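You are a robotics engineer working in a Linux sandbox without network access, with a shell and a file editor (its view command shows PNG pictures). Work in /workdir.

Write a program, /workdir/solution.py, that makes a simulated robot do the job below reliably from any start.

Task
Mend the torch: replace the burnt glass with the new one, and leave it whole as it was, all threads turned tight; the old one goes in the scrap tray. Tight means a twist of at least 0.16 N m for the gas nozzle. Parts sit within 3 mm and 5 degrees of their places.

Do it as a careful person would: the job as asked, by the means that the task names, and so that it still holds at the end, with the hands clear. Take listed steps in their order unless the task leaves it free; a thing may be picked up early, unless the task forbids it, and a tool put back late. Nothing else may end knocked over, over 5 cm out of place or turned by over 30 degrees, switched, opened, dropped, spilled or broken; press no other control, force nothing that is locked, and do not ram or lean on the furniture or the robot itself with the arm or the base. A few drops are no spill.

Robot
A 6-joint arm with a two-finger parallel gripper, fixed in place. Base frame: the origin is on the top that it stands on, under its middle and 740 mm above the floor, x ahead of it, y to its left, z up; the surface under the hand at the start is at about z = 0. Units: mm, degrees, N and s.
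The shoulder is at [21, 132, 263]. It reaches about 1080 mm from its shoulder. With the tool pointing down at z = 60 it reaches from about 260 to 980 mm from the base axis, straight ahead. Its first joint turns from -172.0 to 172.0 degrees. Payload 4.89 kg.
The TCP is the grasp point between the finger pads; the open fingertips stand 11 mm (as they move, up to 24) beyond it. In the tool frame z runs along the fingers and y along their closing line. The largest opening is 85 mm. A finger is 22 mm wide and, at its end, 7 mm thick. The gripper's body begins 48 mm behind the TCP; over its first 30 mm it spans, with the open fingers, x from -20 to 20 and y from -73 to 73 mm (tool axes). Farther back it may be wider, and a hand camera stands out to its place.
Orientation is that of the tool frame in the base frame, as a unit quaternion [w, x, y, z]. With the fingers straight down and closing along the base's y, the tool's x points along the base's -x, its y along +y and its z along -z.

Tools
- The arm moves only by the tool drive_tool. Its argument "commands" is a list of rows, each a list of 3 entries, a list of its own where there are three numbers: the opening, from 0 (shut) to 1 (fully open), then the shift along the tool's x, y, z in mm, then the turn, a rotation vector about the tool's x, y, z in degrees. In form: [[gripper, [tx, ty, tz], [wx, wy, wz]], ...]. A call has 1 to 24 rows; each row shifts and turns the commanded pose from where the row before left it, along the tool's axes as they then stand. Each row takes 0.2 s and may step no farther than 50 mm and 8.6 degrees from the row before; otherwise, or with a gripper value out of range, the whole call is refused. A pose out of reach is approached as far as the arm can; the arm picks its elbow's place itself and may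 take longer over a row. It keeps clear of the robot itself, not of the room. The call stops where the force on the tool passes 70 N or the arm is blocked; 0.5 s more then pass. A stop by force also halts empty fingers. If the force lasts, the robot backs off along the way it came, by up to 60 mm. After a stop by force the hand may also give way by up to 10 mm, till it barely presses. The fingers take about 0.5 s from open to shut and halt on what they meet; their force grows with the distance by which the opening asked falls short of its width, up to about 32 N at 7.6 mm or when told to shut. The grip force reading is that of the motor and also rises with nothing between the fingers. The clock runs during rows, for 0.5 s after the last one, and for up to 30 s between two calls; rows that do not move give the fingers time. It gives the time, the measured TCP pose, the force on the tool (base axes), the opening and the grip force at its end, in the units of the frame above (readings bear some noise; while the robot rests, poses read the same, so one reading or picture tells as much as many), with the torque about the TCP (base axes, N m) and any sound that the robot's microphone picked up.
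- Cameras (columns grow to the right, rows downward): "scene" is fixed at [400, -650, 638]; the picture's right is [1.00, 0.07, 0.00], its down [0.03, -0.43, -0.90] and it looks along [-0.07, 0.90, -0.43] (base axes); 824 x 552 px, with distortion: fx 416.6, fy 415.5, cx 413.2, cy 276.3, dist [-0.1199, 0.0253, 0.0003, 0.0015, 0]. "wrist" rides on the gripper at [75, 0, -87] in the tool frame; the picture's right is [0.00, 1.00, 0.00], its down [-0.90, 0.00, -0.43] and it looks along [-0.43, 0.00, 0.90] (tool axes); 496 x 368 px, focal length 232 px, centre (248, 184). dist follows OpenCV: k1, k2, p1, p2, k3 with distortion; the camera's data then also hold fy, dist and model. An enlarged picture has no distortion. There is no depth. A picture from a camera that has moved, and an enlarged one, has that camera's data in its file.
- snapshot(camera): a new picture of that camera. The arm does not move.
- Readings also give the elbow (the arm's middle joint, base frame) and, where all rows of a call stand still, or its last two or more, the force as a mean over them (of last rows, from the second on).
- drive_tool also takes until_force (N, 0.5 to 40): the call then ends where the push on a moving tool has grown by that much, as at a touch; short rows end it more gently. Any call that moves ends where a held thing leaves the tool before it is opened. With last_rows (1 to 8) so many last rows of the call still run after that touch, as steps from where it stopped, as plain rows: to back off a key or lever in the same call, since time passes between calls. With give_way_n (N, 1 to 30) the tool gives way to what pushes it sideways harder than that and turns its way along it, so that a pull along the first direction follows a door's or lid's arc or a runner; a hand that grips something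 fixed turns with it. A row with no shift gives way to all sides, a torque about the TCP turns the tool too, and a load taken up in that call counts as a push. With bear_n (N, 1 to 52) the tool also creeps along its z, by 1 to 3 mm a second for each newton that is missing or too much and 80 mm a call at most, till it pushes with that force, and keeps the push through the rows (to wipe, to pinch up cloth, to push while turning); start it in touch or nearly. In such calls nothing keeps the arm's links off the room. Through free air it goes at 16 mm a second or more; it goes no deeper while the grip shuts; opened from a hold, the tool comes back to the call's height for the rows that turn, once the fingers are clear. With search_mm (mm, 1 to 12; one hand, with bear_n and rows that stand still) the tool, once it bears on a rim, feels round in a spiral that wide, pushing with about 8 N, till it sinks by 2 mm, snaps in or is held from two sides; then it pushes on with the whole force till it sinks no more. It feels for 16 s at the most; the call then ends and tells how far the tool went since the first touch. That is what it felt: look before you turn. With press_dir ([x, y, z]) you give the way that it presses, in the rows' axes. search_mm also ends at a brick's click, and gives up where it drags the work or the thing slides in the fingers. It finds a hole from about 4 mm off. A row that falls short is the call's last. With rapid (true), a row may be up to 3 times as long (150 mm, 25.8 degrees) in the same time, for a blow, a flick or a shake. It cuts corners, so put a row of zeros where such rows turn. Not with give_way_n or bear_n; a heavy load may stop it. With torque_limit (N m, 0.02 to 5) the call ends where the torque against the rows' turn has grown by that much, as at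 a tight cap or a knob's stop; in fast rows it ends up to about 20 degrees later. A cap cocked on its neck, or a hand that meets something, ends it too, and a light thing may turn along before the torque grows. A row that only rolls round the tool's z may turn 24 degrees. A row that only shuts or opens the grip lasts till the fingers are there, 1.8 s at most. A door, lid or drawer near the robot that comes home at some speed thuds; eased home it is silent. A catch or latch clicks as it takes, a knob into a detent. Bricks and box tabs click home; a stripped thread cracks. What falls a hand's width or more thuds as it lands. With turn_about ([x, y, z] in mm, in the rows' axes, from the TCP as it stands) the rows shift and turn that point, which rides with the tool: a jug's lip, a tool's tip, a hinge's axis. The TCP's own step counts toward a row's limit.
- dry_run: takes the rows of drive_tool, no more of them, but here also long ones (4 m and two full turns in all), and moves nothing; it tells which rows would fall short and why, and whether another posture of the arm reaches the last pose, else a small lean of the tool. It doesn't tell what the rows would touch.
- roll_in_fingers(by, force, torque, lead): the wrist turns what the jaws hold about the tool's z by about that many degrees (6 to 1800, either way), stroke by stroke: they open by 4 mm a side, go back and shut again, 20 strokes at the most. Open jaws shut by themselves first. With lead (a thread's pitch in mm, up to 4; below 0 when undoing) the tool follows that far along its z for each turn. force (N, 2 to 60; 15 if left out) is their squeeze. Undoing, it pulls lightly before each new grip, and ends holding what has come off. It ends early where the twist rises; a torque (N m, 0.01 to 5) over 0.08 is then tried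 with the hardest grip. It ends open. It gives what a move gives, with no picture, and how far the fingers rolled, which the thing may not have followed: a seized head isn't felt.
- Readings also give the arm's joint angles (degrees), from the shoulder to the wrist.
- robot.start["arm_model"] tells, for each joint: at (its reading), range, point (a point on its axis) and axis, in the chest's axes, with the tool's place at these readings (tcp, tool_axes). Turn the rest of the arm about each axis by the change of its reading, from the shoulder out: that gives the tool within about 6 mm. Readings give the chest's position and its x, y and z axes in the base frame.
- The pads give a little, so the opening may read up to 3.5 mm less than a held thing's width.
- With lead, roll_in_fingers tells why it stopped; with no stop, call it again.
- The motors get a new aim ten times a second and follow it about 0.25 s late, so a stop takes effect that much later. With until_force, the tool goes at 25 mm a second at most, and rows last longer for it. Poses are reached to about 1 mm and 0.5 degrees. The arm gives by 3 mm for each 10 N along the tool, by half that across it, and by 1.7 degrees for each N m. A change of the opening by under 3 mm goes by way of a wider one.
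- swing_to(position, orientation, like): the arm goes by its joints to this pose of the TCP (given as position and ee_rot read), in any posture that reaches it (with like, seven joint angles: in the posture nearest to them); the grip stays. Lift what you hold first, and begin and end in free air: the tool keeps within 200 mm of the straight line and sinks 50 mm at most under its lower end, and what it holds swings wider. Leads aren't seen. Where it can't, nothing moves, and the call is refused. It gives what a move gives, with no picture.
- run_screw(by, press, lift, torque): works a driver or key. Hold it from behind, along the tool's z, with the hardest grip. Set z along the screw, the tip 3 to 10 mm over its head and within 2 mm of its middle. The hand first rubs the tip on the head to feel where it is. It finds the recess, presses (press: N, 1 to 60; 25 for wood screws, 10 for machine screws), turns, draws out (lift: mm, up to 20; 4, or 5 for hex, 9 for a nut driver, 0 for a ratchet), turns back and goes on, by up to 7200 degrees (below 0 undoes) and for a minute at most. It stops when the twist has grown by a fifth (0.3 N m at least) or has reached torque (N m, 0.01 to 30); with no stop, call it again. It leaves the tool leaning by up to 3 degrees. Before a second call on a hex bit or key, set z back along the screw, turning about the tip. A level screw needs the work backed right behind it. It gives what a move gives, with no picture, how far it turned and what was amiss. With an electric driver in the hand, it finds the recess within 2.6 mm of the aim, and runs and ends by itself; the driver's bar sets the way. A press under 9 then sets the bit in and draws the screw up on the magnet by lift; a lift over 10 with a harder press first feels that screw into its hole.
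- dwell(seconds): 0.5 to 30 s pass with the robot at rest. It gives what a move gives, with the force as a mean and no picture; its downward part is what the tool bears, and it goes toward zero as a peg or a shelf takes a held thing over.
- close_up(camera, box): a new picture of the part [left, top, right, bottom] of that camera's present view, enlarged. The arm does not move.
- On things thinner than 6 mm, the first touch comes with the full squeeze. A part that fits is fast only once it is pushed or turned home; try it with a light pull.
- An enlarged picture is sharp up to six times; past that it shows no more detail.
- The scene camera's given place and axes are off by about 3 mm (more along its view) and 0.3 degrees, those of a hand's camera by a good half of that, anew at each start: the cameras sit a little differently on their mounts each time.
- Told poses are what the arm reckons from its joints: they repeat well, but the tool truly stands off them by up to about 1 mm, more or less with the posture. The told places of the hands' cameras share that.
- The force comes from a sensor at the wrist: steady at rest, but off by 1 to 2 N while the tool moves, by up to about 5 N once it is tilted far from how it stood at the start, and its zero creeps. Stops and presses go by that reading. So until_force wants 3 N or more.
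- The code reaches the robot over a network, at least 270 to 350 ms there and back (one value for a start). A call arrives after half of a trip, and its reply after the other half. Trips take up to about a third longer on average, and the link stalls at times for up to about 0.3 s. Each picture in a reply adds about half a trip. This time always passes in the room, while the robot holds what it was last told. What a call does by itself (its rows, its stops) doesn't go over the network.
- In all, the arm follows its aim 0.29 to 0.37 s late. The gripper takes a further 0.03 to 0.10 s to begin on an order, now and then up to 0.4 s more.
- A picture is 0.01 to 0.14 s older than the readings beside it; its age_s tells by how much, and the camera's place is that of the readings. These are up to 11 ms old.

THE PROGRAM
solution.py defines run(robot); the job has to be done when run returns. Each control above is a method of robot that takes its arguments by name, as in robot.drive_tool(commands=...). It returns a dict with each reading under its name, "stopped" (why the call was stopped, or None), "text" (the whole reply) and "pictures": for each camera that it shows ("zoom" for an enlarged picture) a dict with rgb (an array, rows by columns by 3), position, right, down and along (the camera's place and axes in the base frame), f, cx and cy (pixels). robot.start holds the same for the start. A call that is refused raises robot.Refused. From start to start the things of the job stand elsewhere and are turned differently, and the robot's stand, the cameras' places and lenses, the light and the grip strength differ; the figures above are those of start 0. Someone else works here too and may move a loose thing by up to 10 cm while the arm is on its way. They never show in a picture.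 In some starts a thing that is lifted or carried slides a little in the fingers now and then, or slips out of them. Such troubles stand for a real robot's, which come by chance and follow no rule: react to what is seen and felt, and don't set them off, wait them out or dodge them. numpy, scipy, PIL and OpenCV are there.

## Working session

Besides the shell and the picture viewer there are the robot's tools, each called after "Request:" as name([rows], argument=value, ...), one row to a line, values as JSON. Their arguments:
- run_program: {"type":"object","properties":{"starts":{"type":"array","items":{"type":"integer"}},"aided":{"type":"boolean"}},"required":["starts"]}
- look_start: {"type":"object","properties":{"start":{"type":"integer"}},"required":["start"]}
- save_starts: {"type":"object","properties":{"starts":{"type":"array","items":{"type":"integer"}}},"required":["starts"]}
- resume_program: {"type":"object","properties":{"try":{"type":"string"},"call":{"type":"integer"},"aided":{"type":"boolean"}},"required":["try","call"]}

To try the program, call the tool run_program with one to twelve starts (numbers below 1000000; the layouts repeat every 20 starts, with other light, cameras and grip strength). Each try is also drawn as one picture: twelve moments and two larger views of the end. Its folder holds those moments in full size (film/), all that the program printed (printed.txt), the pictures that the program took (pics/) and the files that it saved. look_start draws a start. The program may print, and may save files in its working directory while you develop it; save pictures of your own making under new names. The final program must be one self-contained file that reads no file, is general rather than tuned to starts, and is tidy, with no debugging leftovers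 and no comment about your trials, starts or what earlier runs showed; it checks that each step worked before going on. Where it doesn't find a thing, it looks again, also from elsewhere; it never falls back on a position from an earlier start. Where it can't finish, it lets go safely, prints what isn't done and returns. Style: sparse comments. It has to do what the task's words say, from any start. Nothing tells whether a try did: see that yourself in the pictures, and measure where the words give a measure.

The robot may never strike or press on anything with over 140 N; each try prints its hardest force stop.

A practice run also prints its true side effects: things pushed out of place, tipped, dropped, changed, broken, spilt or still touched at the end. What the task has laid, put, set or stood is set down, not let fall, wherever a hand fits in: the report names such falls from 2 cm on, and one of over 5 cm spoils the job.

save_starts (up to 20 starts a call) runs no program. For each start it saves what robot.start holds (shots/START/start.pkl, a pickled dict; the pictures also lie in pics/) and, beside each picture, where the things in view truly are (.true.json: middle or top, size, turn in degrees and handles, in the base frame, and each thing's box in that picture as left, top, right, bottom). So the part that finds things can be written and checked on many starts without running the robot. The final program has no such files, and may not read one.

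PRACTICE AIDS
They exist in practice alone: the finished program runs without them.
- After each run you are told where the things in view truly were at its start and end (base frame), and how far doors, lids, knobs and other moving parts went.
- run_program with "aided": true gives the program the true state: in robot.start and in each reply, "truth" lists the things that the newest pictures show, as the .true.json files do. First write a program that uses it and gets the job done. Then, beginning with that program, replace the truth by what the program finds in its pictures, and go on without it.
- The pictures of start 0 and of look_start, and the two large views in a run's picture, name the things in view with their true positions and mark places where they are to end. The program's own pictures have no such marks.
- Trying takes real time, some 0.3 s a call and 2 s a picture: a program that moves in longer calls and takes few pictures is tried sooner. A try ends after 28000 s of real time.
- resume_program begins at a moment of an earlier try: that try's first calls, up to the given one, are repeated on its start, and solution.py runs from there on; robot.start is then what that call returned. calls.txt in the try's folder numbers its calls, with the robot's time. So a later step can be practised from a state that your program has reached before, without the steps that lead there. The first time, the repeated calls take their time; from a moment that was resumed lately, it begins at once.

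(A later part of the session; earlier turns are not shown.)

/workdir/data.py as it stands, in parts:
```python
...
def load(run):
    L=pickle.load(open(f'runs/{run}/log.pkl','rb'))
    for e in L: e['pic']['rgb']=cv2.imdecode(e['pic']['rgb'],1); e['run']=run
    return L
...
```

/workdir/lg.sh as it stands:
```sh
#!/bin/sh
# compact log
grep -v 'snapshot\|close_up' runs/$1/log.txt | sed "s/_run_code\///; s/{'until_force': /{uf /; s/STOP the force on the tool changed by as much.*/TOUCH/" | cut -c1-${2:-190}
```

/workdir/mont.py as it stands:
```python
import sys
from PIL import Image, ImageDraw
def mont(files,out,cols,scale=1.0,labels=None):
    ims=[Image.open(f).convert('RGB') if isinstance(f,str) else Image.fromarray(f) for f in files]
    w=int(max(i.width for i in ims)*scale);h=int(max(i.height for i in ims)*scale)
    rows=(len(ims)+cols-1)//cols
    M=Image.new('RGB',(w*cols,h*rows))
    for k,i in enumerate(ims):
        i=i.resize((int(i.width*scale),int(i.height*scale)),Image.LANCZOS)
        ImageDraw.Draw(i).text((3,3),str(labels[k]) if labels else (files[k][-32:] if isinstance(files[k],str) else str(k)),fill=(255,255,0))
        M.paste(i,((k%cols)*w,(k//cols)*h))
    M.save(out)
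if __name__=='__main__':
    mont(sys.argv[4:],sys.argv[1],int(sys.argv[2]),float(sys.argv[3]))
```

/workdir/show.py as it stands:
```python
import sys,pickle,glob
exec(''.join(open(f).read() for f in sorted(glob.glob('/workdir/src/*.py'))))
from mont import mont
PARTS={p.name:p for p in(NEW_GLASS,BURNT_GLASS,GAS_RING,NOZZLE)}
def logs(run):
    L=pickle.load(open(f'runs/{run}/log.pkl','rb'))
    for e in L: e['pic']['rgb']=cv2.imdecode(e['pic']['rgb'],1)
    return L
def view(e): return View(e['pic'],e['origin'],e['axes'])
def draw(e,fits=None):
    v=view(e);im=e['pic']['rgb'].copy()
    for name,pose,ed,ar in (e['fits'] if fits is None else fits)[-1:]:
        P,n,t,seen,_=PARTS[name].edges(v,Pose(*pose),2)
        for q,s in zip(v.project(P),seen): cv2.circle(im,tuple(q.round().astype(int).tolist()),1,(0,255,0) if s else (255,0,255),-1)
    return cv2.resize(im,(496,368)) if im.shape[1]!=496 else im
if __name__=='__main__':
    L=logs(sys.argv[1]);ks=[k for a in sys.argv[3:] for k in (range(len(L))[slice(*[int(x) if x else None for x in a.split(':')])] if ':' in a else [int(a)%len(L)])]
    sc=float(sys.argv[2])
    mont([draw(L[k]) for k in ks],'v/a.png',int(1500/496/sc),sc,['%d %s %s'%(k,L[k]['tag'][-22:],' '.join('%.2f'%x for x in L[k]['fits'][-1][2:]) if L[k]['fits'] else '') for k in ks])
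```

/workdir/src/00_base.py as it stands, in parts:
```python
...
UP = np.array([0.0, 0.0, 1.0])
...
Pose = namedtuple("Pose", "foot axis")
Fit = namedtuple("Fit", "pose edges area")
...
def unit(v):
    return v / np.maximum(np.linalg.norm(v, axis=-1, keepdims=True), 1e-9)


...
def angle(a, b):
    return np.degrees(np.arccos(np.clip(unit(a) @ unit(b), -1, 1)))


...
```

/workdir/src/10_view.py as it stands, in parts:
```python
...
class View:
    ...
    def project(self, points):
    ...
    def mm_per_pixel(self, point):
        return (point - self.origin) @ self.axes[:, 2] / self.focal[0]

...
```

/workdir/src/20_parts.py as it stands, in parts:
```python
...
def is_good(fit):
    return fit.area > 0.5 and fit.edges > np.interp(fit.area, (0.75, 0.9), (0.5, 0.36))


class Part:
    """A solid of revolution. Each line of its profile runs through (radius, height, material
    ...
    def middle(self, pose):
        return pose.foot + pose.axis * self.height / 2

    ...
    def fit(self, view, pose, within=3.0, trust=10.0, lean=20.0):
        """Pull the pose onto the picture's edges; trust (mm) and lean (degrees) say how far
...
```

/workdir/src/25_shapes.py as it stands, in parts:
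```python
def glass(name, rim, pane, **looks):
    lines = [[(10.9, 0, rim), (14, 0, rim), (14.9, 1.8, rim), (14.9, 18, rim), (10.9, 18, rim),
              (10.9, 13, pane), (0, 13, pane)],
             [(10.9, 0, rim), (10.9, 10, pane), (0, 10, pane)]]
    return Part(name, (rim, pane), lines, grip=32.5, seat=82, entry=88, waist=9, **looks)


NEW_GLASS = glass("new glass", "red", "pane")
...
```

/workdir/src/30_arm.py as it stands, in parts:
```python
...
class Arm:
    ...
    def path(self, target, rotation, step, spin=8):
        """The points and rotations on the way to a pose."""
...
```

```bash
cd /workdir && ./lg.sh 030_start81 200 | awk '/new glass/{f=1} f' | sed -n '1,75p' | cut -c1-170
```

```text
    fit 41 new glass [365.91 184.12   8.36] lean 10.1 e 0.96 a 0.97 ([367.0, 184.0, 9.0], 0)
148 299.2 take/find/look_from/move 4  [402.3, 206.5, 319.3] j7 0.5 F [0.3, 0.0, 0.5] Tz 0.01 w 47.2  
    fit 43 new glass [367.75 183.59   8.28] lean 4.2 e 0.98 a 0.98 ([367.0, 184.0, 9.0], 0)
151 dry every row is in reach
152 307.3 inspect/travel/travel/move 18  [367.5, 183.4, 200.6] j7 -135.2 F [0.5, -0.2, 0.4] Tz 0.0 w 47.2  
153 312.6 inspect/travel/travel/move 3 {uf 10} [367.3, 184.0, 93.1] j7 -134.8 F [-0.1, -0.2, 0.3] Tz 0.01 w 47.2  
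    fit 44 new glass [367.49 183.38   9.1 ] lean 0.2 e 0.94 a 0.95 ([367.0, 184.0, 9.0], 0)
    fit 44 new glass [367.84 183.12  11.68] lean 177.7 e 0.77 a 0.89 ([367.0, 184.0, 9.0], 0)
155 315.3 fit_in/take/pick/move 2  [367.9, 184.1, 77.1] j7 -135.3 F [0.3, 0.4, 0.7] Tz 0.02 w 47.2  
156 318.1 fit_in/take/pick/move 9 {uf 6} [367.7, 183.4, 33.0] j7 -135.5 F [0.1, -0.3, 0.6] Tz 0.01 w 47.2  
    fit 45 new glass [367.72 183.34   8.52] lean 0.3 e 0.91 a 0.95 ([367.0, 184.0, 9.0], 0)
158 320.5 take/pick/close_on/grip 2  [367.7, 183.4, 33.1] j7 -135.5 F [0.3, -0.5, 0.5] Tz 0.01 w 30.0  
159 322.0 fit_in/take/pick/move 1 {uf 10} [367.3, 183.2, 44.6] j7 -134.9 F [0.3, 0.0, -0.3] Tz -0.01 w 30.0  
160 323.9 travel/travel/rise/move 5  [367.0, 183.2, 146.3] j7 -135.2 F [0.1, -0.1, -0.9] Tz 0.0 w 30.0  
161 329.1 carry/travel/travel/move 18  [445.3, 200.9, 145.9] j7 -31.6 F [0.2, 0.1, 0.5] Tz 0.01 w 0.0 {'heard': 'thud'} 
162 330.2 carry/travel/travel/move 1  [445.3, 200.9, 145.9] j7 -31.6 F [0.0, 0.1, 0.2] Tz 0.0 w 0.0  
163 331.9 attempt/free_hand/let_go/grip 2  [445.3, 200.9, 145.9] j7 -31.6 F [-0.2, 0.0, 0.5] Tz 0.0 w 47.2  
164 333.9 attempt/free_hand/rise/move 5  [444.9, 201.0, 200.1] j7 0.0 F [0.6, 0.0, 0.1] Tz 0.0 w 47.2  
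165 335.7 find/look_from/rise/move 4  [445.4, 200.5, 320.1] j7 0.0 F [0.1, 0.3, -0.2] Tz -0.02 w 47.2  
166 337.0 take/find/look_from/move 2  [445.4, 200.6, 320.0] j7 0.1 F [0.0, -0.2, 0.2] Tz -0.01 w 47.2  
169 340.3 take/find/look_from/move 6  [287.3, 329.3, 321.3] j7 -0.2 F [0.9, 0.3, 0.9] Tz 0.01 w 47.2  
    fit 49 new glass [205.06 196.63   8.24] lean 11.1 e 0.90 a 0.96 ([206.0, 198.0, 9.0], 180)
172 dry every row is in reach
173 348.7 inspect/travel/travel/move 18  [181.0, 237.3, 199.8] j7 125.5 F [-0.8, 0.3, 0.5] Tz 0.03 w 47.2  
174 354.5 inspect/travel/travel/move 3 {uf 10} [181.6, 238.5, 78.0] j7 125.0 F [-0.2, -0.2, 0.6] Tz 0.02 w 47.2  
    fit 50 new glass [206.04 198.65   8.66] lean 0.0 e 0.83 a 0.92 ([206.0, 198.0, 9.0], 180)
    fit 50 new glass [206.39 198.04   9.25] lean 178.3 e 0.77 a 0.87 ([206.0, 198.0, 9.0], 180)
176 357.0 fit_in/take/pick/move 2  [185.4, 233.2, 64.9] j7 124.2 F [-0.5, 0.0, 0.6] Tz 0.03 w 47.2  
177 360.0 fit_in/take/pick/move 10 {uf 6} [199.9, 209.6, 28.0] j7 119.4 F [-0.3, -0.1, 0.2] Tz 0.03 w 47.2  
    fit 51 new glass [208.95 193.65   6.22] lean 1.3 e 0.68 a 0.90 ([206.0, 198.0, 9.0], 180)
179 362.7 attempt/free_hand/rise/move 5  [200.1, 209.3, 199.3] j7 118.7 F [-0.2, -0.1, -0.2] Tz 0.0 w 47.2  
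180 363.8 find/look_from/rise/move 4  [200.4, 209.3, 236.0] j7 118.6 F [-0.3, -0.1, -0.2] Tz 0.01 w 47.2 {'out of reach, approached as far as the arm can': "row 1 (row 1:
181 364.9 take/find/look_from/move 18  [202.0, 211.0, 238.0] j7 116.6 F [-0.5, -0.7, 0.1] Tz 0.03 w 47.2 {'out of reach, approached as far as the arm can': "row 1 (row 1:
    fit 53 new glass [205.85 198.81   9.22] lean 0.2 e 0.92 a 0.89 ([206.0, 198.0, 9.0], 180)
184 368.8 find/look_from/rise/move 17  [202.0, 211.0, 238.0] j7 116.7 F [-0.7, -0.4, 0.0] Tz 0.04 w 47.2 {'out of reach, approached as far as the arm can': "row 1 (row 1:
185 369.9 take/find/look_from/move 17  [202.0, 211.0, 238.0] j7 116.7 F [-0.6, -0.6, -0.2] Tz 0.04 w 47.2 {'out of reach, approached as far as the arm can': "row 1 (row 1
    fit 55 new glass [205.85 198.81   9.19] lean 0.2 e 0.92 a 0.89 ([206.0, 198.0, 9.0], 180)
188 373.8 find/look_from/rise/move 17  [202.0, 211.0, 238.0] j7 116.7 F [-0.4, -0.9, 0.0] Tz 0.03 w 47.2 {'out of reach, approached as far as the arm can': "row 1 (row 1:
189 374.9 take/find/look_from/move 17  [202.0, 211.0, 238.0] j7 116.7 F [-0.6, -0.5, 0.0] Tz 0.04 w 47.2 {'out of reach, approached as far as the arm can': "row 1 (row 1:
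    fit 57 new glass [205.85 198.77   9.14] lean 0.2 e 0.92 a 0.90 ([206.0, 198.0, 9.0], 180)
193 379.4 find/look_from/rise/move 17  [202.0, 211.0, 238.0] j7 116.7 F [-0.3, -0.3, -0.2] Tz 0.02 w 47.2 {'out of reach, approached as far as the arm can': "row 1 (row 1
194 398.4 take/find/look_from/move 22 {uf 10} [-4.9, 580.0, 319.1] j7 0.1 F [0.1, 0.2, 0.5] Tz 0.0 w 47.2  
    fit 60 new glass [ -6.2  579.94  16.76] lean 80.7 e 0.54 a 0.39 ([206.0, 198.0, 9.0], 180)
    fit 61 new glass [ 15.56 578.75  14.29] lean 101.3 e 0.47 a 0.34 ([206.0, 198.0, 9.0], 180)
    fit 62 new glass [-19.17 574.48  14.49] lean 101.3 e 0.62 a 0.40 ([206.0, 198.0, 9.0], 180)
    fit 63 new glass [-53.   581.56  11.78] lean 93.5 e 0.33 a 0.25 ([206.0, 198.0, 9.0], 180)
    fit 64 new glass [-65.01 578.94  16.5 ] lean 94.9 e 0.32 a 0.21 ([206.0, 198.0, 9.0], 180)
201 411.9 take/find/look_from/move 2 {uf 10} [-54.7, 575.7, 319.9] j7 -0.1 F [0.8, 0.0, 0.7] Tz 0.0 w 47.2  
    fit 66 new glass [-52.94 571.33  11.14] lean 101.3 e 0.35 a 0.39 ([206.0, 198.0, 9.0], 180)
    fit 67 new glass [-58.94 564.43  10.6 ] lean 84.5 e 0.32 a 0.23 ([206.0, 198.0, 9.0], 180)
    fit 68 new glass [-15.2  575.97  10.48] lean 101.2 e 0.63 a 0.41 ([206.0, 198.0, 9.0], 180)
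    fit 69 new glass [ 19.69 579.92  12.05] lean 101.3 e 0.49 a 0.35 ([206.0, 198.0, 9.0], 180)
    fit 70 new glass [ 31.76 585.17  14.4 ] lean 80.7 e 0.48 a 0.34 ([206.0, 198.0, 9.0], 180)
208 427.4 take/find/look_from/move 19  [470.5, 204.4, 318.8] j7 -0.1 F [0.1, 0.8, 0.4] Tz 0.01 w 47.2  
210 429.4 take/find/look_from/move 3  [511.0, 164.2, 320.3] j7 0.2 F [0.3, 0.6, 0.3] Tz 0.01 w 47.2  
212 431.9 take/find/look_from/move 5  [427.4, 308.7, 319.9] j7 0.1 F [0.1, -0.6, 0.4] Tz 0.01 w 47.2  
214 435.2 take/find/look_from/move 9  [541.4, 0.2, 320.4] j7 0.0 F [-0.1, 0.5, 0.1] Tz 0.0 w 47.2  
216 439.3 take/find/look_from/move 13  [299.7, 415.7, 318.1] j7 0.1 F [0.3, -0.2, 0.3] Tz 0.0 w 47.2  
    fit 76 new glass [250.66 542.24  14.91] lean 99.1 e 0.20 a 0.08 ([206.0, 198.0, 9.0], 180)
    fit 77 new glass [  4.94 600.28  22.75] lean 80.8 e 0.27 a 0.19 ([206.0, 198.0, 9.0], 180)
    fit 78 new glass [ -3.16 594.29  19.41] lean 122.8 e 0.58 a 0.29 ([206.0, 198.0, 9.0], 180)
    fit 79 new glass [-23.61 597.78  23.67] lean 107.1 e 0.32 a 0.24 ([206.0, 198.0, 9.0], 180)
222 465.0 take/find/look_from/move 10 {uf 10} [672.7, 514.5, 319.3] j7 -0.1 F [0.2, 0.1, 0.2] Tz 0.01 w 47.2  
224 488.5 take/find/look_from/move 15 {uf 10} [143.4, 472.7, 320.4] j7 0.2 F [0.5, 0.2, 0.5] Tz 0.01 w 47.2  
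    fit 82 new glass [273.24 534.75  16.18] lean 75.9 e 0.21 a 0.07 ([206.0, 198.0, 9.0], 180)
    fit 83 new glass [  8.72 591.9   16.6 ] lean 115.7 e 0.49 a 0.32 ([206.0, 198.0, 9.0], 180)
    fit 84 new glass [-31.08 589.27  12.08] lean 115.7 e 0.46 a 0.36 ([206.0, 198.0, 9.0], 180)
    fit 85 new glass [-44.   578.53  18.11] lean 62.8 e 0.42 a 0.27 ([206.0, 198.0, 9.0], 180)
    fit 86 new glass [-57.39 584.08  16.88] lean 66.4 e 0.31 a 0.29 ([206.0, 198.0, 9.0], 180)
231 534.9 take/find/look_from/move 24 {uf 10} [832.7, 85.6, 319.3] j7 0.2 F [0.1, 0.4, 0.2] Tz 0.0 w 47.2  
232 539.4 take/find/look_from/move 3 {uf 10} [860.0, -0.6, 320.1] j7 -0.2 F [0.0, 0.7, 0.7] Tz 0.0 w 47.2  
234 577.7 take/find/look_from/move 24 {uf 10} [205.0, 541.5, 319.0] j7 0.9 F [0.4, 0.0, 0.4] Tz 0.0 w 47.2  
235 588.3 take/find/look_from/move 6 {uf 10} [-22.6, 473.0, 321.1] j7 -0.1 F [0.1, 0.9, 0.5] Tz 0.01 w 47.2  
    fit 89 new glass [-18.04 588.08  15.22] lean 114.2 e 0.47 a 0.38 ([206.0, 198.0, 9.0], 180)
    fit 90 new glass [297.83 535.84  15.45] lean 74.9 e 0.23 a 0.07 ([206.0, 198.0, 9.0], 180)
```

```bash
cd /workdir && python3 show.py 030_start81 1 49 50 51 53 44 45; grep -A0 '^180 ' runs/030_start81/log.txt | cut -c1-400; grep -n '^18[01]' runs/030_start81/calls.txt | cut -c1-200
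```

```text
180 363.8 find/look_from/rise/move 4  [200.4, 209.3, 236.0] j7 118.6 F [-0.3, -0.1, -0.2] Tz 0.01 w 47.2 {'out of reach, approached as far as the arm can': "row 1 (row 1: the arm would meet the robot's body; short by 4.0 mm and 0.0 degrees)"} 
180:180 363.8 s drive_tool
181:181 364.9 s drive_tool
```

View /workdir/v/a.png

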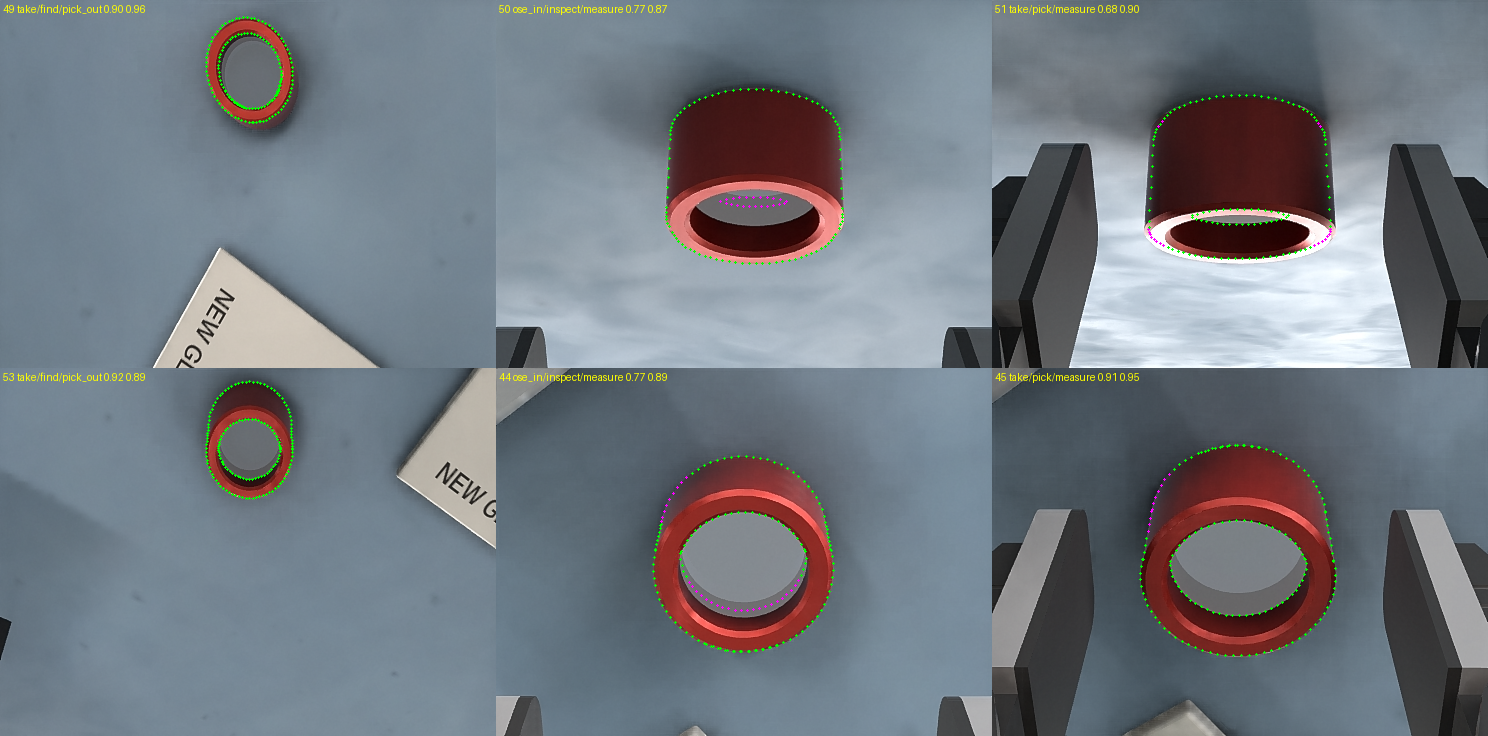

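```bash
cd /workdir && cat > t27.py <<'EOF'
from show import *
import os,re
out=[]
for d in sorted(glob.glob('runs/0[23][0-9]_start*')):
    if not os.path.exists(d+'/log.pkl'): continue
    t=open(d+'/log.txt').read()
    if not re.search(r'new glass.*, 1[78]\d\)',t): continue
    L=logs(os.path.basename(d))
    for k,e in enumerate(L):
        if e['fits'] and e['fits'][-1][0]=='new glass' and 'inspect' in e['tag'] and e['truth']['new glass']['tilt']>170:
            out.append((os.path.basename(d),k,e))
            print(os.path.basename(d),k,[(round(angle(f[1][1],UP)),round(f[2],2),round(f[3],2)) for f in e['fits']], round(angle(unit(e['origin']-e['fits'][0][1][0]),UP)))
pickle.dump(out,open('flipped.pkl','wb'))
mont([e['pic']['rgb'] for _,_,e in out[:20]],'v/a.png',5,0.6,['%s %d'%(r,k) for r,k,_ in out[:20]])
EOF
python3 t27.py
```

```text
022_start46 54 [(0, np.float64(0.92), 0.9), (178, np.float64(0.73), 0.84)] 22
022_start46 58 [(0, np.float64(0.84), 0.95)] 23
022_start46 59 [(0, np.float64(0.84), 0.95)] 23
028_start71 64 [(0, np.float64(0.92), 0.94), (177, np.float64(0.75), 0.89)] 23
028_start71 69 [(0, np.float64(0.85), 0.97)] 23
028_start71 70 [(0, np.float64(0.85), 0.97)] 23
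029_start68 65 [(0, np.float64(0.92), 0.91), (178, np.float64(0.73), 0.85)] 23
029_start68 70 [(0, np.float64(0.81), 0.95)] 23
029_start68 71 [(0, np.float64(0.79), 0.95)] 23
029_start74 75 [(0, np.float64(0.9), 0.87), (178, np.float64(0.72), 0.81)] 22
029_start74 80 [(0, np.float64(0.77), 0.96)] 22
029_start74 81 [(0, np.float64(0.77), 0.95)] 23
029_start74 86 [(0, np.float64(0.78), 0.94)] 22
030_start70 110 [(0, np.float64(0.95), 0.95), (178, np.float64(0.78), 0.89)] 22
030_start70 115 [(0, np.float64(0.82), 0.95)] 23
030_start70 116 [(0, np.float64(0.83), 0.95)] 23
030_start81 50 [(0, np.float64(0.83), 0.92), (178, np.float64(0.77), 0.87)] 56
030_start83 42 [(0, np.float64(0.9), 0.86), (178, np.float64(0.71), 0.81)] 22
030_start83 47 [(0, np.float64(0.83), 0.94)] 23
030_start83 48 [(0, np.float64(0.81), 0.94)] 23
```

View /workdir/v/a.png

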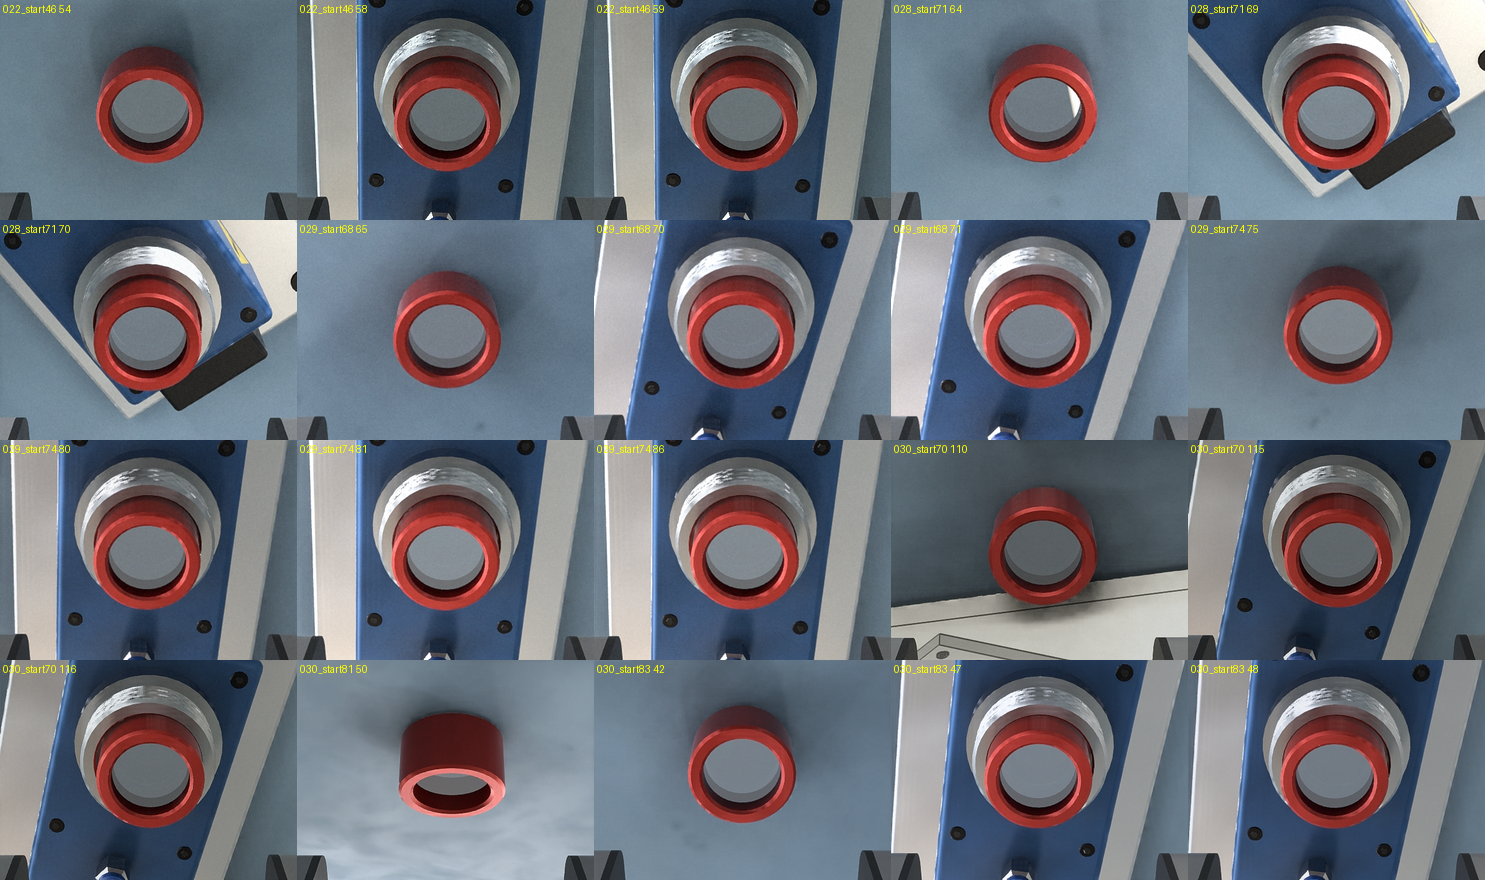

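```bash
cd /workdir && cat > t28.py <<'EOF'
from show import *
from PIL import Image
fl=pickle.load(open('flipped.pkl','rb'))
fl=[x for x in fl if x[2]['truth']['new glass']['centre'][2]<20 and x[0]!='030_start81']
up=[]
for r,_,_ in fl:
    L=logs(r)
    up.append(next((r,k,e) for k,e in enumerate(L) if e['fits'] and e['fits'][-1][0]=='new glass' and 'inspect' in e['tag'] and e['truth']['new glass']['tilt']<3))
def crop(e):
    v=view(e); pose=Pose(*e['fits'][0][1]); c=v.project(NEW_GLASS.middle(pose)); h=21/v.mm_per_pixel(pose.foot)
    im=e['pic']['rgb']; M=np.array([[150/h,0,150-c[0]*150/h],[0,150/h,150-c[1]*150/h]])
    return np.clip(cv2.warpAffine(im,M,(300,300),flags=cv2.INTER_CUBIC).astype(float)**0.8*3.2,0,255).astype(np.uint8)
n=5
Image.fromarray(np.vstack([np.hstack([crop(x[2]) for x in g[:n]]) for g in (up,fl)])).save('v/a.png')
print([x[:2] for x in up],[x[:2] for x in fl])
print(fl[0][2]['truth']['new glass'], up[0][2]['truth']['new glass'])
EOF
python3 t28.py
```

```text
[('022_start46', 42), ('028_start71', 53), ('029_start68', 32), ('029_start74', 39), ('030_start70', 104), ('030_start83', 36)] [('022_start46', 54), ('028_start71', 64), ('029_start68', 65), ('029_start74', 75), ('030_start70', 110), ('030_start83', 42)]
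{'name': 'new glass', 'centre': [616.0, -15.0, 9.0], 'size': [30.0, 30.0, 18.0], 'yaw': 20.0, 'tilt': 180, 'foot_top_z': [0.0, 18.0]} {'name': 'new glass', 'centre': [298.0, 332.0, 9.0], 'size': [30.0, 30.0, 18.0], 'yaw': -41.0, 'tilt': 0, 'foot_top_z': [0.0, 18.0]}
```

View /workdir/v/a.png

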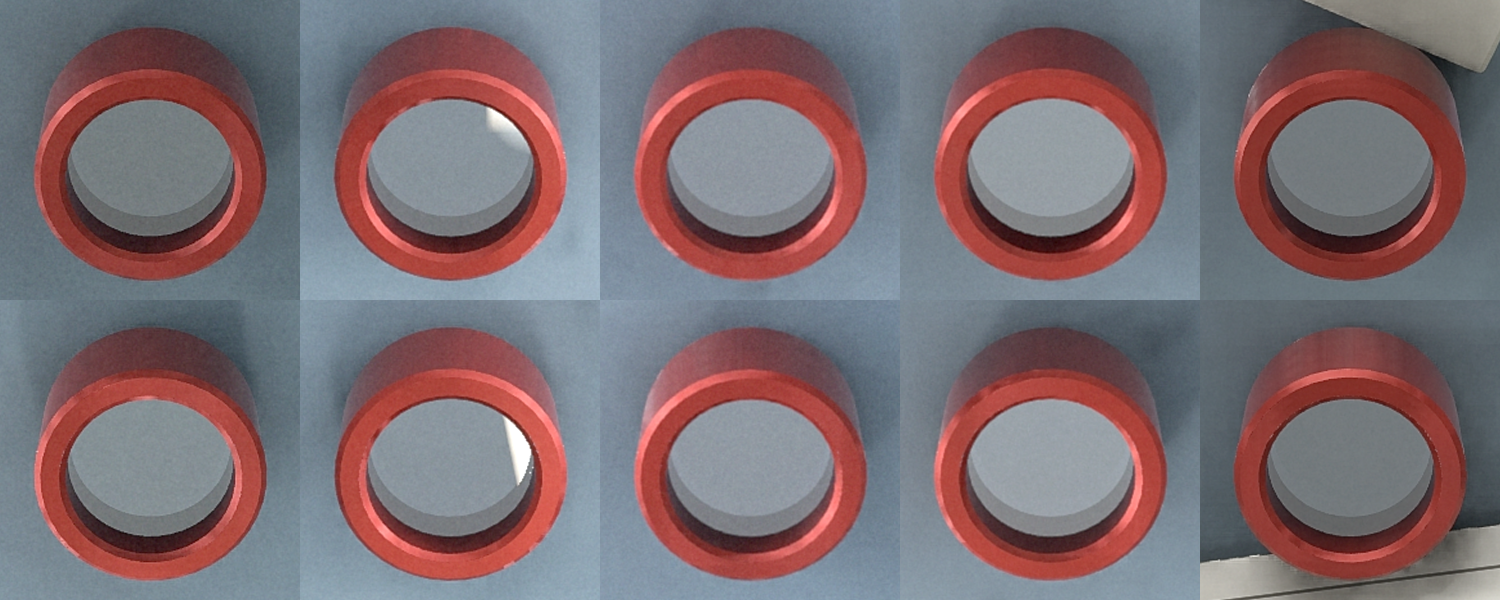

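```bash
cd /workdir && cat > t29.py <<'EOF'
from show import *
import os
if not os.path.exists('gl.pkl'):
    out=[]
    for d in sorted(glob.glob('runs/0[23][0189]_start*')):
        if not os.path.exists(d+'/log.pkl'): continue
        for k,e in enumerate(logs(os.path.basename(d))):
            if e['fits'] and 'glass' in e['fits'][0][0] and 'pick_out' not in e['tag']:
                n,p,ed,ar=e['fits'][0]; t=e['truth'].get(n)
                if t and is_good(Fit(p,ed,ar)) and 'check_held' not in e['tag']: out.append((os.path.basename(d),k,e))
    pickle.dump(out[::2],open('gl.pkl','wb'))
D=pickle.load(open('gl.pkl','rb'))
def mk(name,rim,pane,ro,ch,ri,ci,dp,**looks):
    half=[(0,dp,pane),(ri,dp,rim)]+([(ri,ci,rim),(ri+ci,0,rim)] if ci else [(ri,0,rim)])+[(ro-ch,0,rim),(ro,ch,rim)]
    line=half+[(r,18-z,rim) for r,z,_ in half[::-1]]
    line[-2]=line[-2][:2]+(pane,)
    return Part(name,(rim,pane),[line],grip=32.5,seat=82,entry=88,waist=9,**looks)
def ev(parts,label):
    for name in ('new glass','burnt glass'):
      for lying in (0,1):
        R=[]
        for r,k,e in D:
            n,p,ed,ar=e['fits'][0]; t=e['truth'][n]
            if n!=name or (20<t['tilt']<160)!=lying: continue
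            v=e.setdefault('v',None) or view(e); e['v']=v
            part=parts[n]; f=part.fit(v,Pose(*p),1.5,lean=10)
            d=part.middle(f.pose)-t['centre']; a=angle(f.pose.axis,UP)
            R.append([f.edges,f.area,np.hypot(*d[:2]),d[2],min(abs(a-t['tilt']),abs(180-a-t['tilt']))])
        R=np.array(R); print(label,name,'lying' if lying else 'up',len(R),'e %.2f a %.2f xy %.2f z %.2f lean %.2f'%tuple(np.median(R,0)),'| e10 %.2f xy90 %.2f lean90 %.2f'%(np.percentile(R[:,0],10),np.percentile(R[:,2],90),np.percentile(R[:,4],90)))
ev(PARTS,'old')
for ro,ch,ri,ci,dp in ((15,1,11,0,5),(14.9,1,10.9,0,5),(15,0.8,10.9,0,5)):
    ev({'new glass':mk('new glass','red','pane',ro,ch,ri,ci,dp),'burnt glass':mk('burnt glass','ember','soot',ro,ch,ri,ci,dp,hue='rust',backdrop='red')},str((ro,ch,ri,ci,dp)))
EOF
time python3 t29.py
```

```text
bash:  7640 Killed                     python3 t29.py

real	2m46.159s
user	0m22.252s
sys	0m54.055s
```

```bash
cd /workdir && ls -la gl.pkl; free -m | head -2; sed -i "s/v=e.setdefault('v',None) or view(e); e\['v'\]=v/v=view(e)/; s/^D=pickle.load(open('gl.pkl','rb'))/D=pickle.load(open('gl.pkl','rb')); D=[x for i,x in enumerate(D) if i%3==0 or 20<x[2]['truth'][x[2]['fits'][0][0]]['tilt']<160]/" t29.py && time python3 t29.py
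```

```text
-rw-r--r-- 1 agent agent 124725789 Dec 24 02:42 gl.pkl
               total        used        free      shared  buff/cache   available
Mem:            3984         379        3464          13         369        3604
old new glass up 53 e 0.83 a 0.94 xy 0.59 z 0.19 lean 0.20 | e10 0.77 xy90 1.19 lean90 0.31
old new glass lying 10 e 0.76 a 0.93 xy 0.66 z 0.31 lean 0.40 | e10 0.72 xy90 0.91 lean90 0.79
old burnt glass up 18 e 0.82 a 0.81 xy 0.62 z 0.08 lean 0.18 | e10 0.78 xy90 1.05 lean90 0.43
old burnt glass lying 3 e 0.73 a 0.72 xy 1.05 z -0.44 lean 0.83 | e10 0.54 xy90 1.09 lean90 10.02
(15, 1, 11, 0, 5) new glass up 53 e 0.71 a 0.96 xy 0.59 z 0.19 lean 1.32 | e10 0.65 xy90 1.05 lean90 2.27
(15, 1, 11, 0, 5) new glass lying 10 e 0.81 a 0.92 xy 0.45 z -0.16 lean 1.32 | e10 0.74 xy90 0.91 lean90 2.15
(15, 1, 11, 0, 5) burnt glass up 18 e 0.71 a 0.83 xy 0.45 z 0.04 lean 1.63 | e10 0.65 xy90 0.84 lean90 2.10
(15, 1, 11, 0, 5) burnt glass lying 3 e 0.81 a 0.72 xy 1.39 z -2.27 lean 0.82 | e10 0.60 xy90 1.72 lean90 9.91
(14.9, 1, 10.9, 0, 5) new glass up 53 e 0.72 a 0.96 xy 0.73 z 1.26 lean 1.63 | e10 0.65 xy90 1.34 lean90 2.43
(14.9, 1, 10.9, 0, 5) new glass lying 10 e 0.82 a 0.91 xy 0.31 z 0.43 lean 1.59 | e10 0.75 xy90 0.46 lean90 2.41
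(14.9, 1, 10.9, 0, 5) burnt glass up 18 e 0.72 a 0.83 xy 0.82 z 1.08 lean 1.72 | e10 0.63 xy90 1.17 lean90 2.19
(14.9, 1, 10.9, 0, 5) burnt glass lying 3 e 0.78 a 0.72 xy 1.18 z -1.52 lean 0.60 | e10 0.53 xy90 1.28 lean90 9.96
(15, 0.8, 10.9, 0, 5) new glass up 53 e 0.77 a 0.94 xy 0.53 z 0.14 lean 1.53 | e10 0.68 xy90 1.08 lean90 1.98
(15, 0.8, 10.9, 0, 5) new glass lying 10 e 0.82 a 0.92 xy 0.96 z -0.85 lean 1.58 | e10 0.77 xy90 1.27 lean90 2.42
(15, 0.8, 10.9, 0, 5) burnt glass up 18 e 0.78 a 0.82 xy 0.59 z 0.26 lean 1.43 | e10 0.70 xy90 0.97 lean90 1.74
(15, 0.8, 10.9, 0, 5) burnt glass lying 3 e 0.68 a 0.73 xy 0.67 z -0.49 lean 0.37 | e10 0.50 xy90 0.78 lean90 6.80
real	0m11.235s
user	0m10.398s
sys	0m0.831s
```

```bash
cd /workdir && python3 - <<'EOF'
s=open('t29.py').read()
s=s[:s.index("ev(PARTS,'old')")]+'''
def both(line):
    def m(name,rim,pane,**l): return Part(name,(rim,pane),[[(r,z,(rim,pane)[c]) for r,z,c in line]],grip=32.5,seat=82,entry=88,waist=9,**l)
    return {'new glass':m('new glass','red','pane'),'burnt glass':m('burnt glass','ember','soot',hue='rust',backdrop='red')}
ev(both([(0,5,1),(10.9,5,0),(10.9,0,0),(14,0,0),(14.9,1.8,0),(14.9,18,0),(10.9,18,0),(10.9,13,1),(0,13,1)]),'min')
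for ri,ci,ro,c,h,dp in ((11,1,15,1,1,5),(11,.8,15,.8,.8,5),(11,.6,15,1,1,5),(10.9,.8,14.9,.9,1.8,5),(11,1,15,1,1,5.5)):
    ev(both([(0,dp,1),(ri,dp,0),(ri,ci,0),(ri+ci,0,0),(ro-c,0,0),(ro,h,0),(ro,18-h,0),(ro-c,18,0),(ri+ci,18,0),(ri,18-ci,0),(ri,18-dp,1),(0,18-dp,1)]),str((ri,ci,ro,c,h,dp)))
'''
open('t30.py','w').write(s)
EOF
python3 t30.py | grep -v 'burnt glass lying'
```

```text
min new glass up 53 e 0.83 a 0.94 xy 0.60 z 0.22 lean 0.19 | e10 0.78 xy90 1.19 lean90 0.30
min new glass lying 10 e 0.77 a 0.93 xy 0.67 z 0.30 lean 0.40 | e10 0.72 xy90 0.92 lean90 0.78
min burnt glass up 18 e 0.82 a 0.81 xy 0.63 z 0.08 lean 0.18 | e10 0.78 xy90 1.05 lean90 0.43
(11, 1, 15, 1, 1, 5) new glass up 53 e 0.70 a 0.95 xy 0.50 z 0.07 lean 0.54 | e10 0.65 xy90 1.04 lean90 1.01
(11, 1, 15, 1, 1, 5) new glass lying 10 e 0.78 a 0.93 xy 0.49 z 0.26 lean 0.60 | e10 0.72 xy90 1.58 lean90 2.26
(11, 1, 15, 1, 1, 5) burnt glass up 18 e 0.71 a 0.83 xy 0.36 z -0.19 lean 0.37 | e10 0.63 xy90 0.75 lean90 2.70
(11, 0.8, 15, 0.8, 0.8, 5) new glass up 53 e 0.73 a 0.95 xy 0.54 z -0.29 lean 0.30 | e10 0.66 xy90 0.96 lean90 2.04
(11, 0.8, 15, 0.8, 0.8, 5) new glass lying 10 e 0.82 a 0.91 xy 0.50 z -0.24 lean 0.14 | e10 0.76 xy90 0.83 lean90 0.27
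(11, 0.8, 15, 0.8, 0.8, 5) burnt glass up 18 e 0.73 a 0.82 xy 0.40 z -0.39 lean 0.33 | e10 0.64 xy90 0.74 lean90 2.27
(11, 0.6, 15, 1, 1, 5) new glass up 53 e 0.71 a 0.95 xy 0.53 z 0.12 lean 0.58 | e10 0.65 xy90 1.03 lean90 1.46
(11, 0.6, 15, 1, 1, 5) new glass lying 10 e 0.78 a 0.93 xy 0.30 z 0.18 lean 0.52 | e10 0.74 xy90 2.08 lean90 1.42
(11, 0.6, 15, 1, 1, 5) burnt glass up 18 e 0.71 a 0.83 xy 0.39 z -0.18 lean 0.85 | e10 0.64 xy90 0.80 lean90 1.83
(10.9, 0.8, 14.9, 0.9, 1.8, 5) new glass up 53 e 0.71 a 0.94 xy 1.03 z 2.36 lean 1.51 | e10 0.66 xy90 1.86 lean90 2.23
(10.9, 0.8, 14.9, 0.9, 1.8, 5) new glass lying 10 e 0.73 a 0.93 xy 0.53 z 0.44 lean 1.24 | e10 0.66 xy90 1.61 lean90 1.83
(10.9, 0.8, 14.9, 0.9, 1.8, 5) burnt glass up 18 e 0.77 a 0.84 xy 0.78 z 1.93 lean 1.91 | e10 0.63 xy90 1.70 lean90 2.50
(11, 1, 15, 1, 1, 5.5) new glass up 53 e 0.82 a 0.94 xy 0.52 z 0.03 lean 0.63 | e10 0.77 xy90 1.03 lean90 1.50
(11, 1, 15, 1, 1, 5.5) new glass lying 10 e 0.82 a 0.93 xy 0.51 z 0.43 lean 0.70 | e10 0.80 xy90 0.94 lean90 1.23
(11, 1, 15, 1, 1, 5.5) burnt glass up 18 e 0.81 a 0.82 xy 0.42 z -0.10 lean 0.70 | e10 0.75 xy90 0.78 lean90 1.46
```

```bash
cd /workdir && cat t22.py; grep -c . runs/030_start77/log.txt; grep -n "w 0.0" runs/030_start77/log.txt | head -3 | cut -c1-200; ls runs | wc -l
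```

```text
import pickle,glob,re,numpy as np
for d in sorted(glob.glob('runs/0[12][0-9]_start*')):
    try: pr=open(d+'/printed.txt').read().split('\n'); log=open(d+'/log.txt').read().split('\n')
    except Exception: continue
    ev=[(l,i>0 and pr[i-1].startswith('FORCED')) for i,l in enumerate(pr) if 'slipped out' in l]
    if not ev or int(d[5:8])<19: continue
    L=pickle.load(open(d+'/log.pkl','rb'))
    drops=[];prev=''
    for l in log:
        if l[:1].isdigit() and ' w ' in l:
            if ' w 0.0' in l and ' w 0.0' not in prev: drops.append(l)
            prev=l
    for (l,forced),dl in zip(ev,drops):
        name=re.search(r': the (.*) slipped',l).group(1); n=int(dl.split()[0]); pos=np.array(eval(re.search(r'\[[^\]]*\]',dl).group(0)))
        before=[e['truth'].get(name) for e in L if e['n']<=n][-1]
        after=[e['truth'][name] for e in L if e['n']>n and e['truth'].get(name) and e['truth'][name]['centre']!=before['centre']]
        if after:
            c=np.array(after[0]['centre']); print('F' if forced else 'N',name[:5],d[5:],'z%3.0f'%pos[2],'went %4.0f'%np.hypot(*(c-pos)[:2]),'rest z %.0f tilt %s'%(c[2],after[0]['tilt']))
151
67:55 136.0 carry/travel/travel/move 10  [560.9, 85.0, 166.2] j7 -151.9 F [-1.5, -0.1, -1.1] Tz 0.0 w 0.0 {'heard': 'thud, thud, thud'} 
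68:56 137.1 carry/travel/travel/move 1  [560.9, 85.0, 166.2] j7 -151.9 F [-1.3, -0.3, -1.2] Tz 0.0 w 0.0  
130
```

```bash
cd /workdir && cat > t31.py <<'EOF'
import pickle,glob,re,numpy as np
R=[]
for d in sorted(glob.glob('runs/0[123][0-9]_start*')):
    try: pr=open(d+'/printed.txt').read().split('\n'); log=open(d+'/log.txt').read().split('\n')
    except Exception: continue
    ev=[(l,i>0 and pr[i-1].startswith('FORCED')) for i,l in enumerate(pr) if 'slipped out' in l]
    if not ev or int(d[5:8])<19: continue
    L=pickle.load(open(d+'/log.pkl','rb'))
    drops=[];prev=''
    P=lambda l:np.array(eval(re.search(r'\[[^\]]*\]',l).group(0)))
    for l in log:
        if l[:1].isdigit() and ' w ' in l:
            if ' w 0.0' in l and ' w 0.0' not in prev: drops.append((l,prev))
            prev=l
    for (l,forced),(dl,pl) in zip(ev,drops):
        name=re.search(r': the (.*) slipped',l).group(1); n=int(dl.split()[0]); pos=P(dl); v=(pos-P(pl))[:2]
        before=[e['truth'].get(name) for e in L if e['n']<=n][-1]
        after=[e['truth'][name] for e in L if e['n']>n and e['truth'].get(name) and e['truth'][name]['centre']!=before['centre']]
        mv=np.hypot(*v)
        if after:
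            c=np.array(after[0]['centre']); u=v/max(mv,1e-6); w=(c-pos)[:2]
            R.append(('F' if forced else 'N',mv>10,name[:5],d[5:],pos[2],np.hypot(*w),w@u,abs(np.cross(np.r_[u,0],np.r_[w,0])[2]),c[2]))
        else: R.append(('F' if forced else 'N',mv>10,name[:5],d[5:],pos[2],999,0,0,-1))
for k in (('N',False),('N',True),('F',True)):
    S=[r for r in R if r[:2]==k]; print(k,len(S))
    print('  ',' '.join('%s%.0f(%+.0f)%s'%(r[2][:2],r[5],r[6],'!' if r[8]<0 else '') for r in sorted(S,key=lambda r:r[5])))
EOF
python3 t31.py
```

```text
('N', False) 18
   ga0(+0) bu1(+0) br2(-2) br8(-1) ga9(-4) ga10(+2) ne11(-5) ga11(+9) ga14(+4) ne14(-14) ne23(+5) ga39(+4) ne51(+22) br53(-53) br61(+36) ga104(-15) br156(-2) br219(+28)
('N', True) 6
   bu18(+14) ga72(-69) ga80(-6) br89(+5) ga156(-138) br178(-84)
('F', True) 88
   bu4(+4) ne12(-12) bu16(+9) bu17(-15) bu17(-17) bu23(-22) bu24(-21) bu25(-25) bu26(-25) br28(-23) bu29(-14) ne29(-29) bu30(-30) br31(-30) br31(-31) br32(-28) bu37(-35) br40(-40) bu43(-27) br43(+8) ne43(-43) ga51(-51) ga52(-12) br52(-52) br53(-53) br54(+54) br55(-46) br60(-55) br60(-58) br61(-60) br61(+14) br65(-65) br67(-67) ne67(-65) br68(-2) ne68(-68) ga70(-70) ne71(-70) bu72(-15) ne73(-72) br75(-62) ne77(-77) bu78(-75) bu79(-79) ne81(-81) bu82(-82) ne82(-82) ne83(-81) ne84(-84) ne85(-83) ne86(-86) bu87(-87) br88(-88) bu89(-89) bu92(-92) ne95(-95) bu96(-96) ne98(-98) ga99(-46) ne99(-99) ga101(-3) ga101(-48) ne105(-104) bu106(-103) br114(+13) ne116(-112) ne119(-119) ga126(-114) ne126(-125) ga127(-127)! bu128(-116) ga128(+127) ga137(+92) ne141(-139) br156(-134) ga158(-71) br159(+127) ne159(-159) bu175(-124) ne181(-179) ga200(-183) ne239(-234) ne458(-444) br625(-45) ga1114(+1036)! br1134(+639)! br1526(+1273)! bu6111(+3981)!
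```

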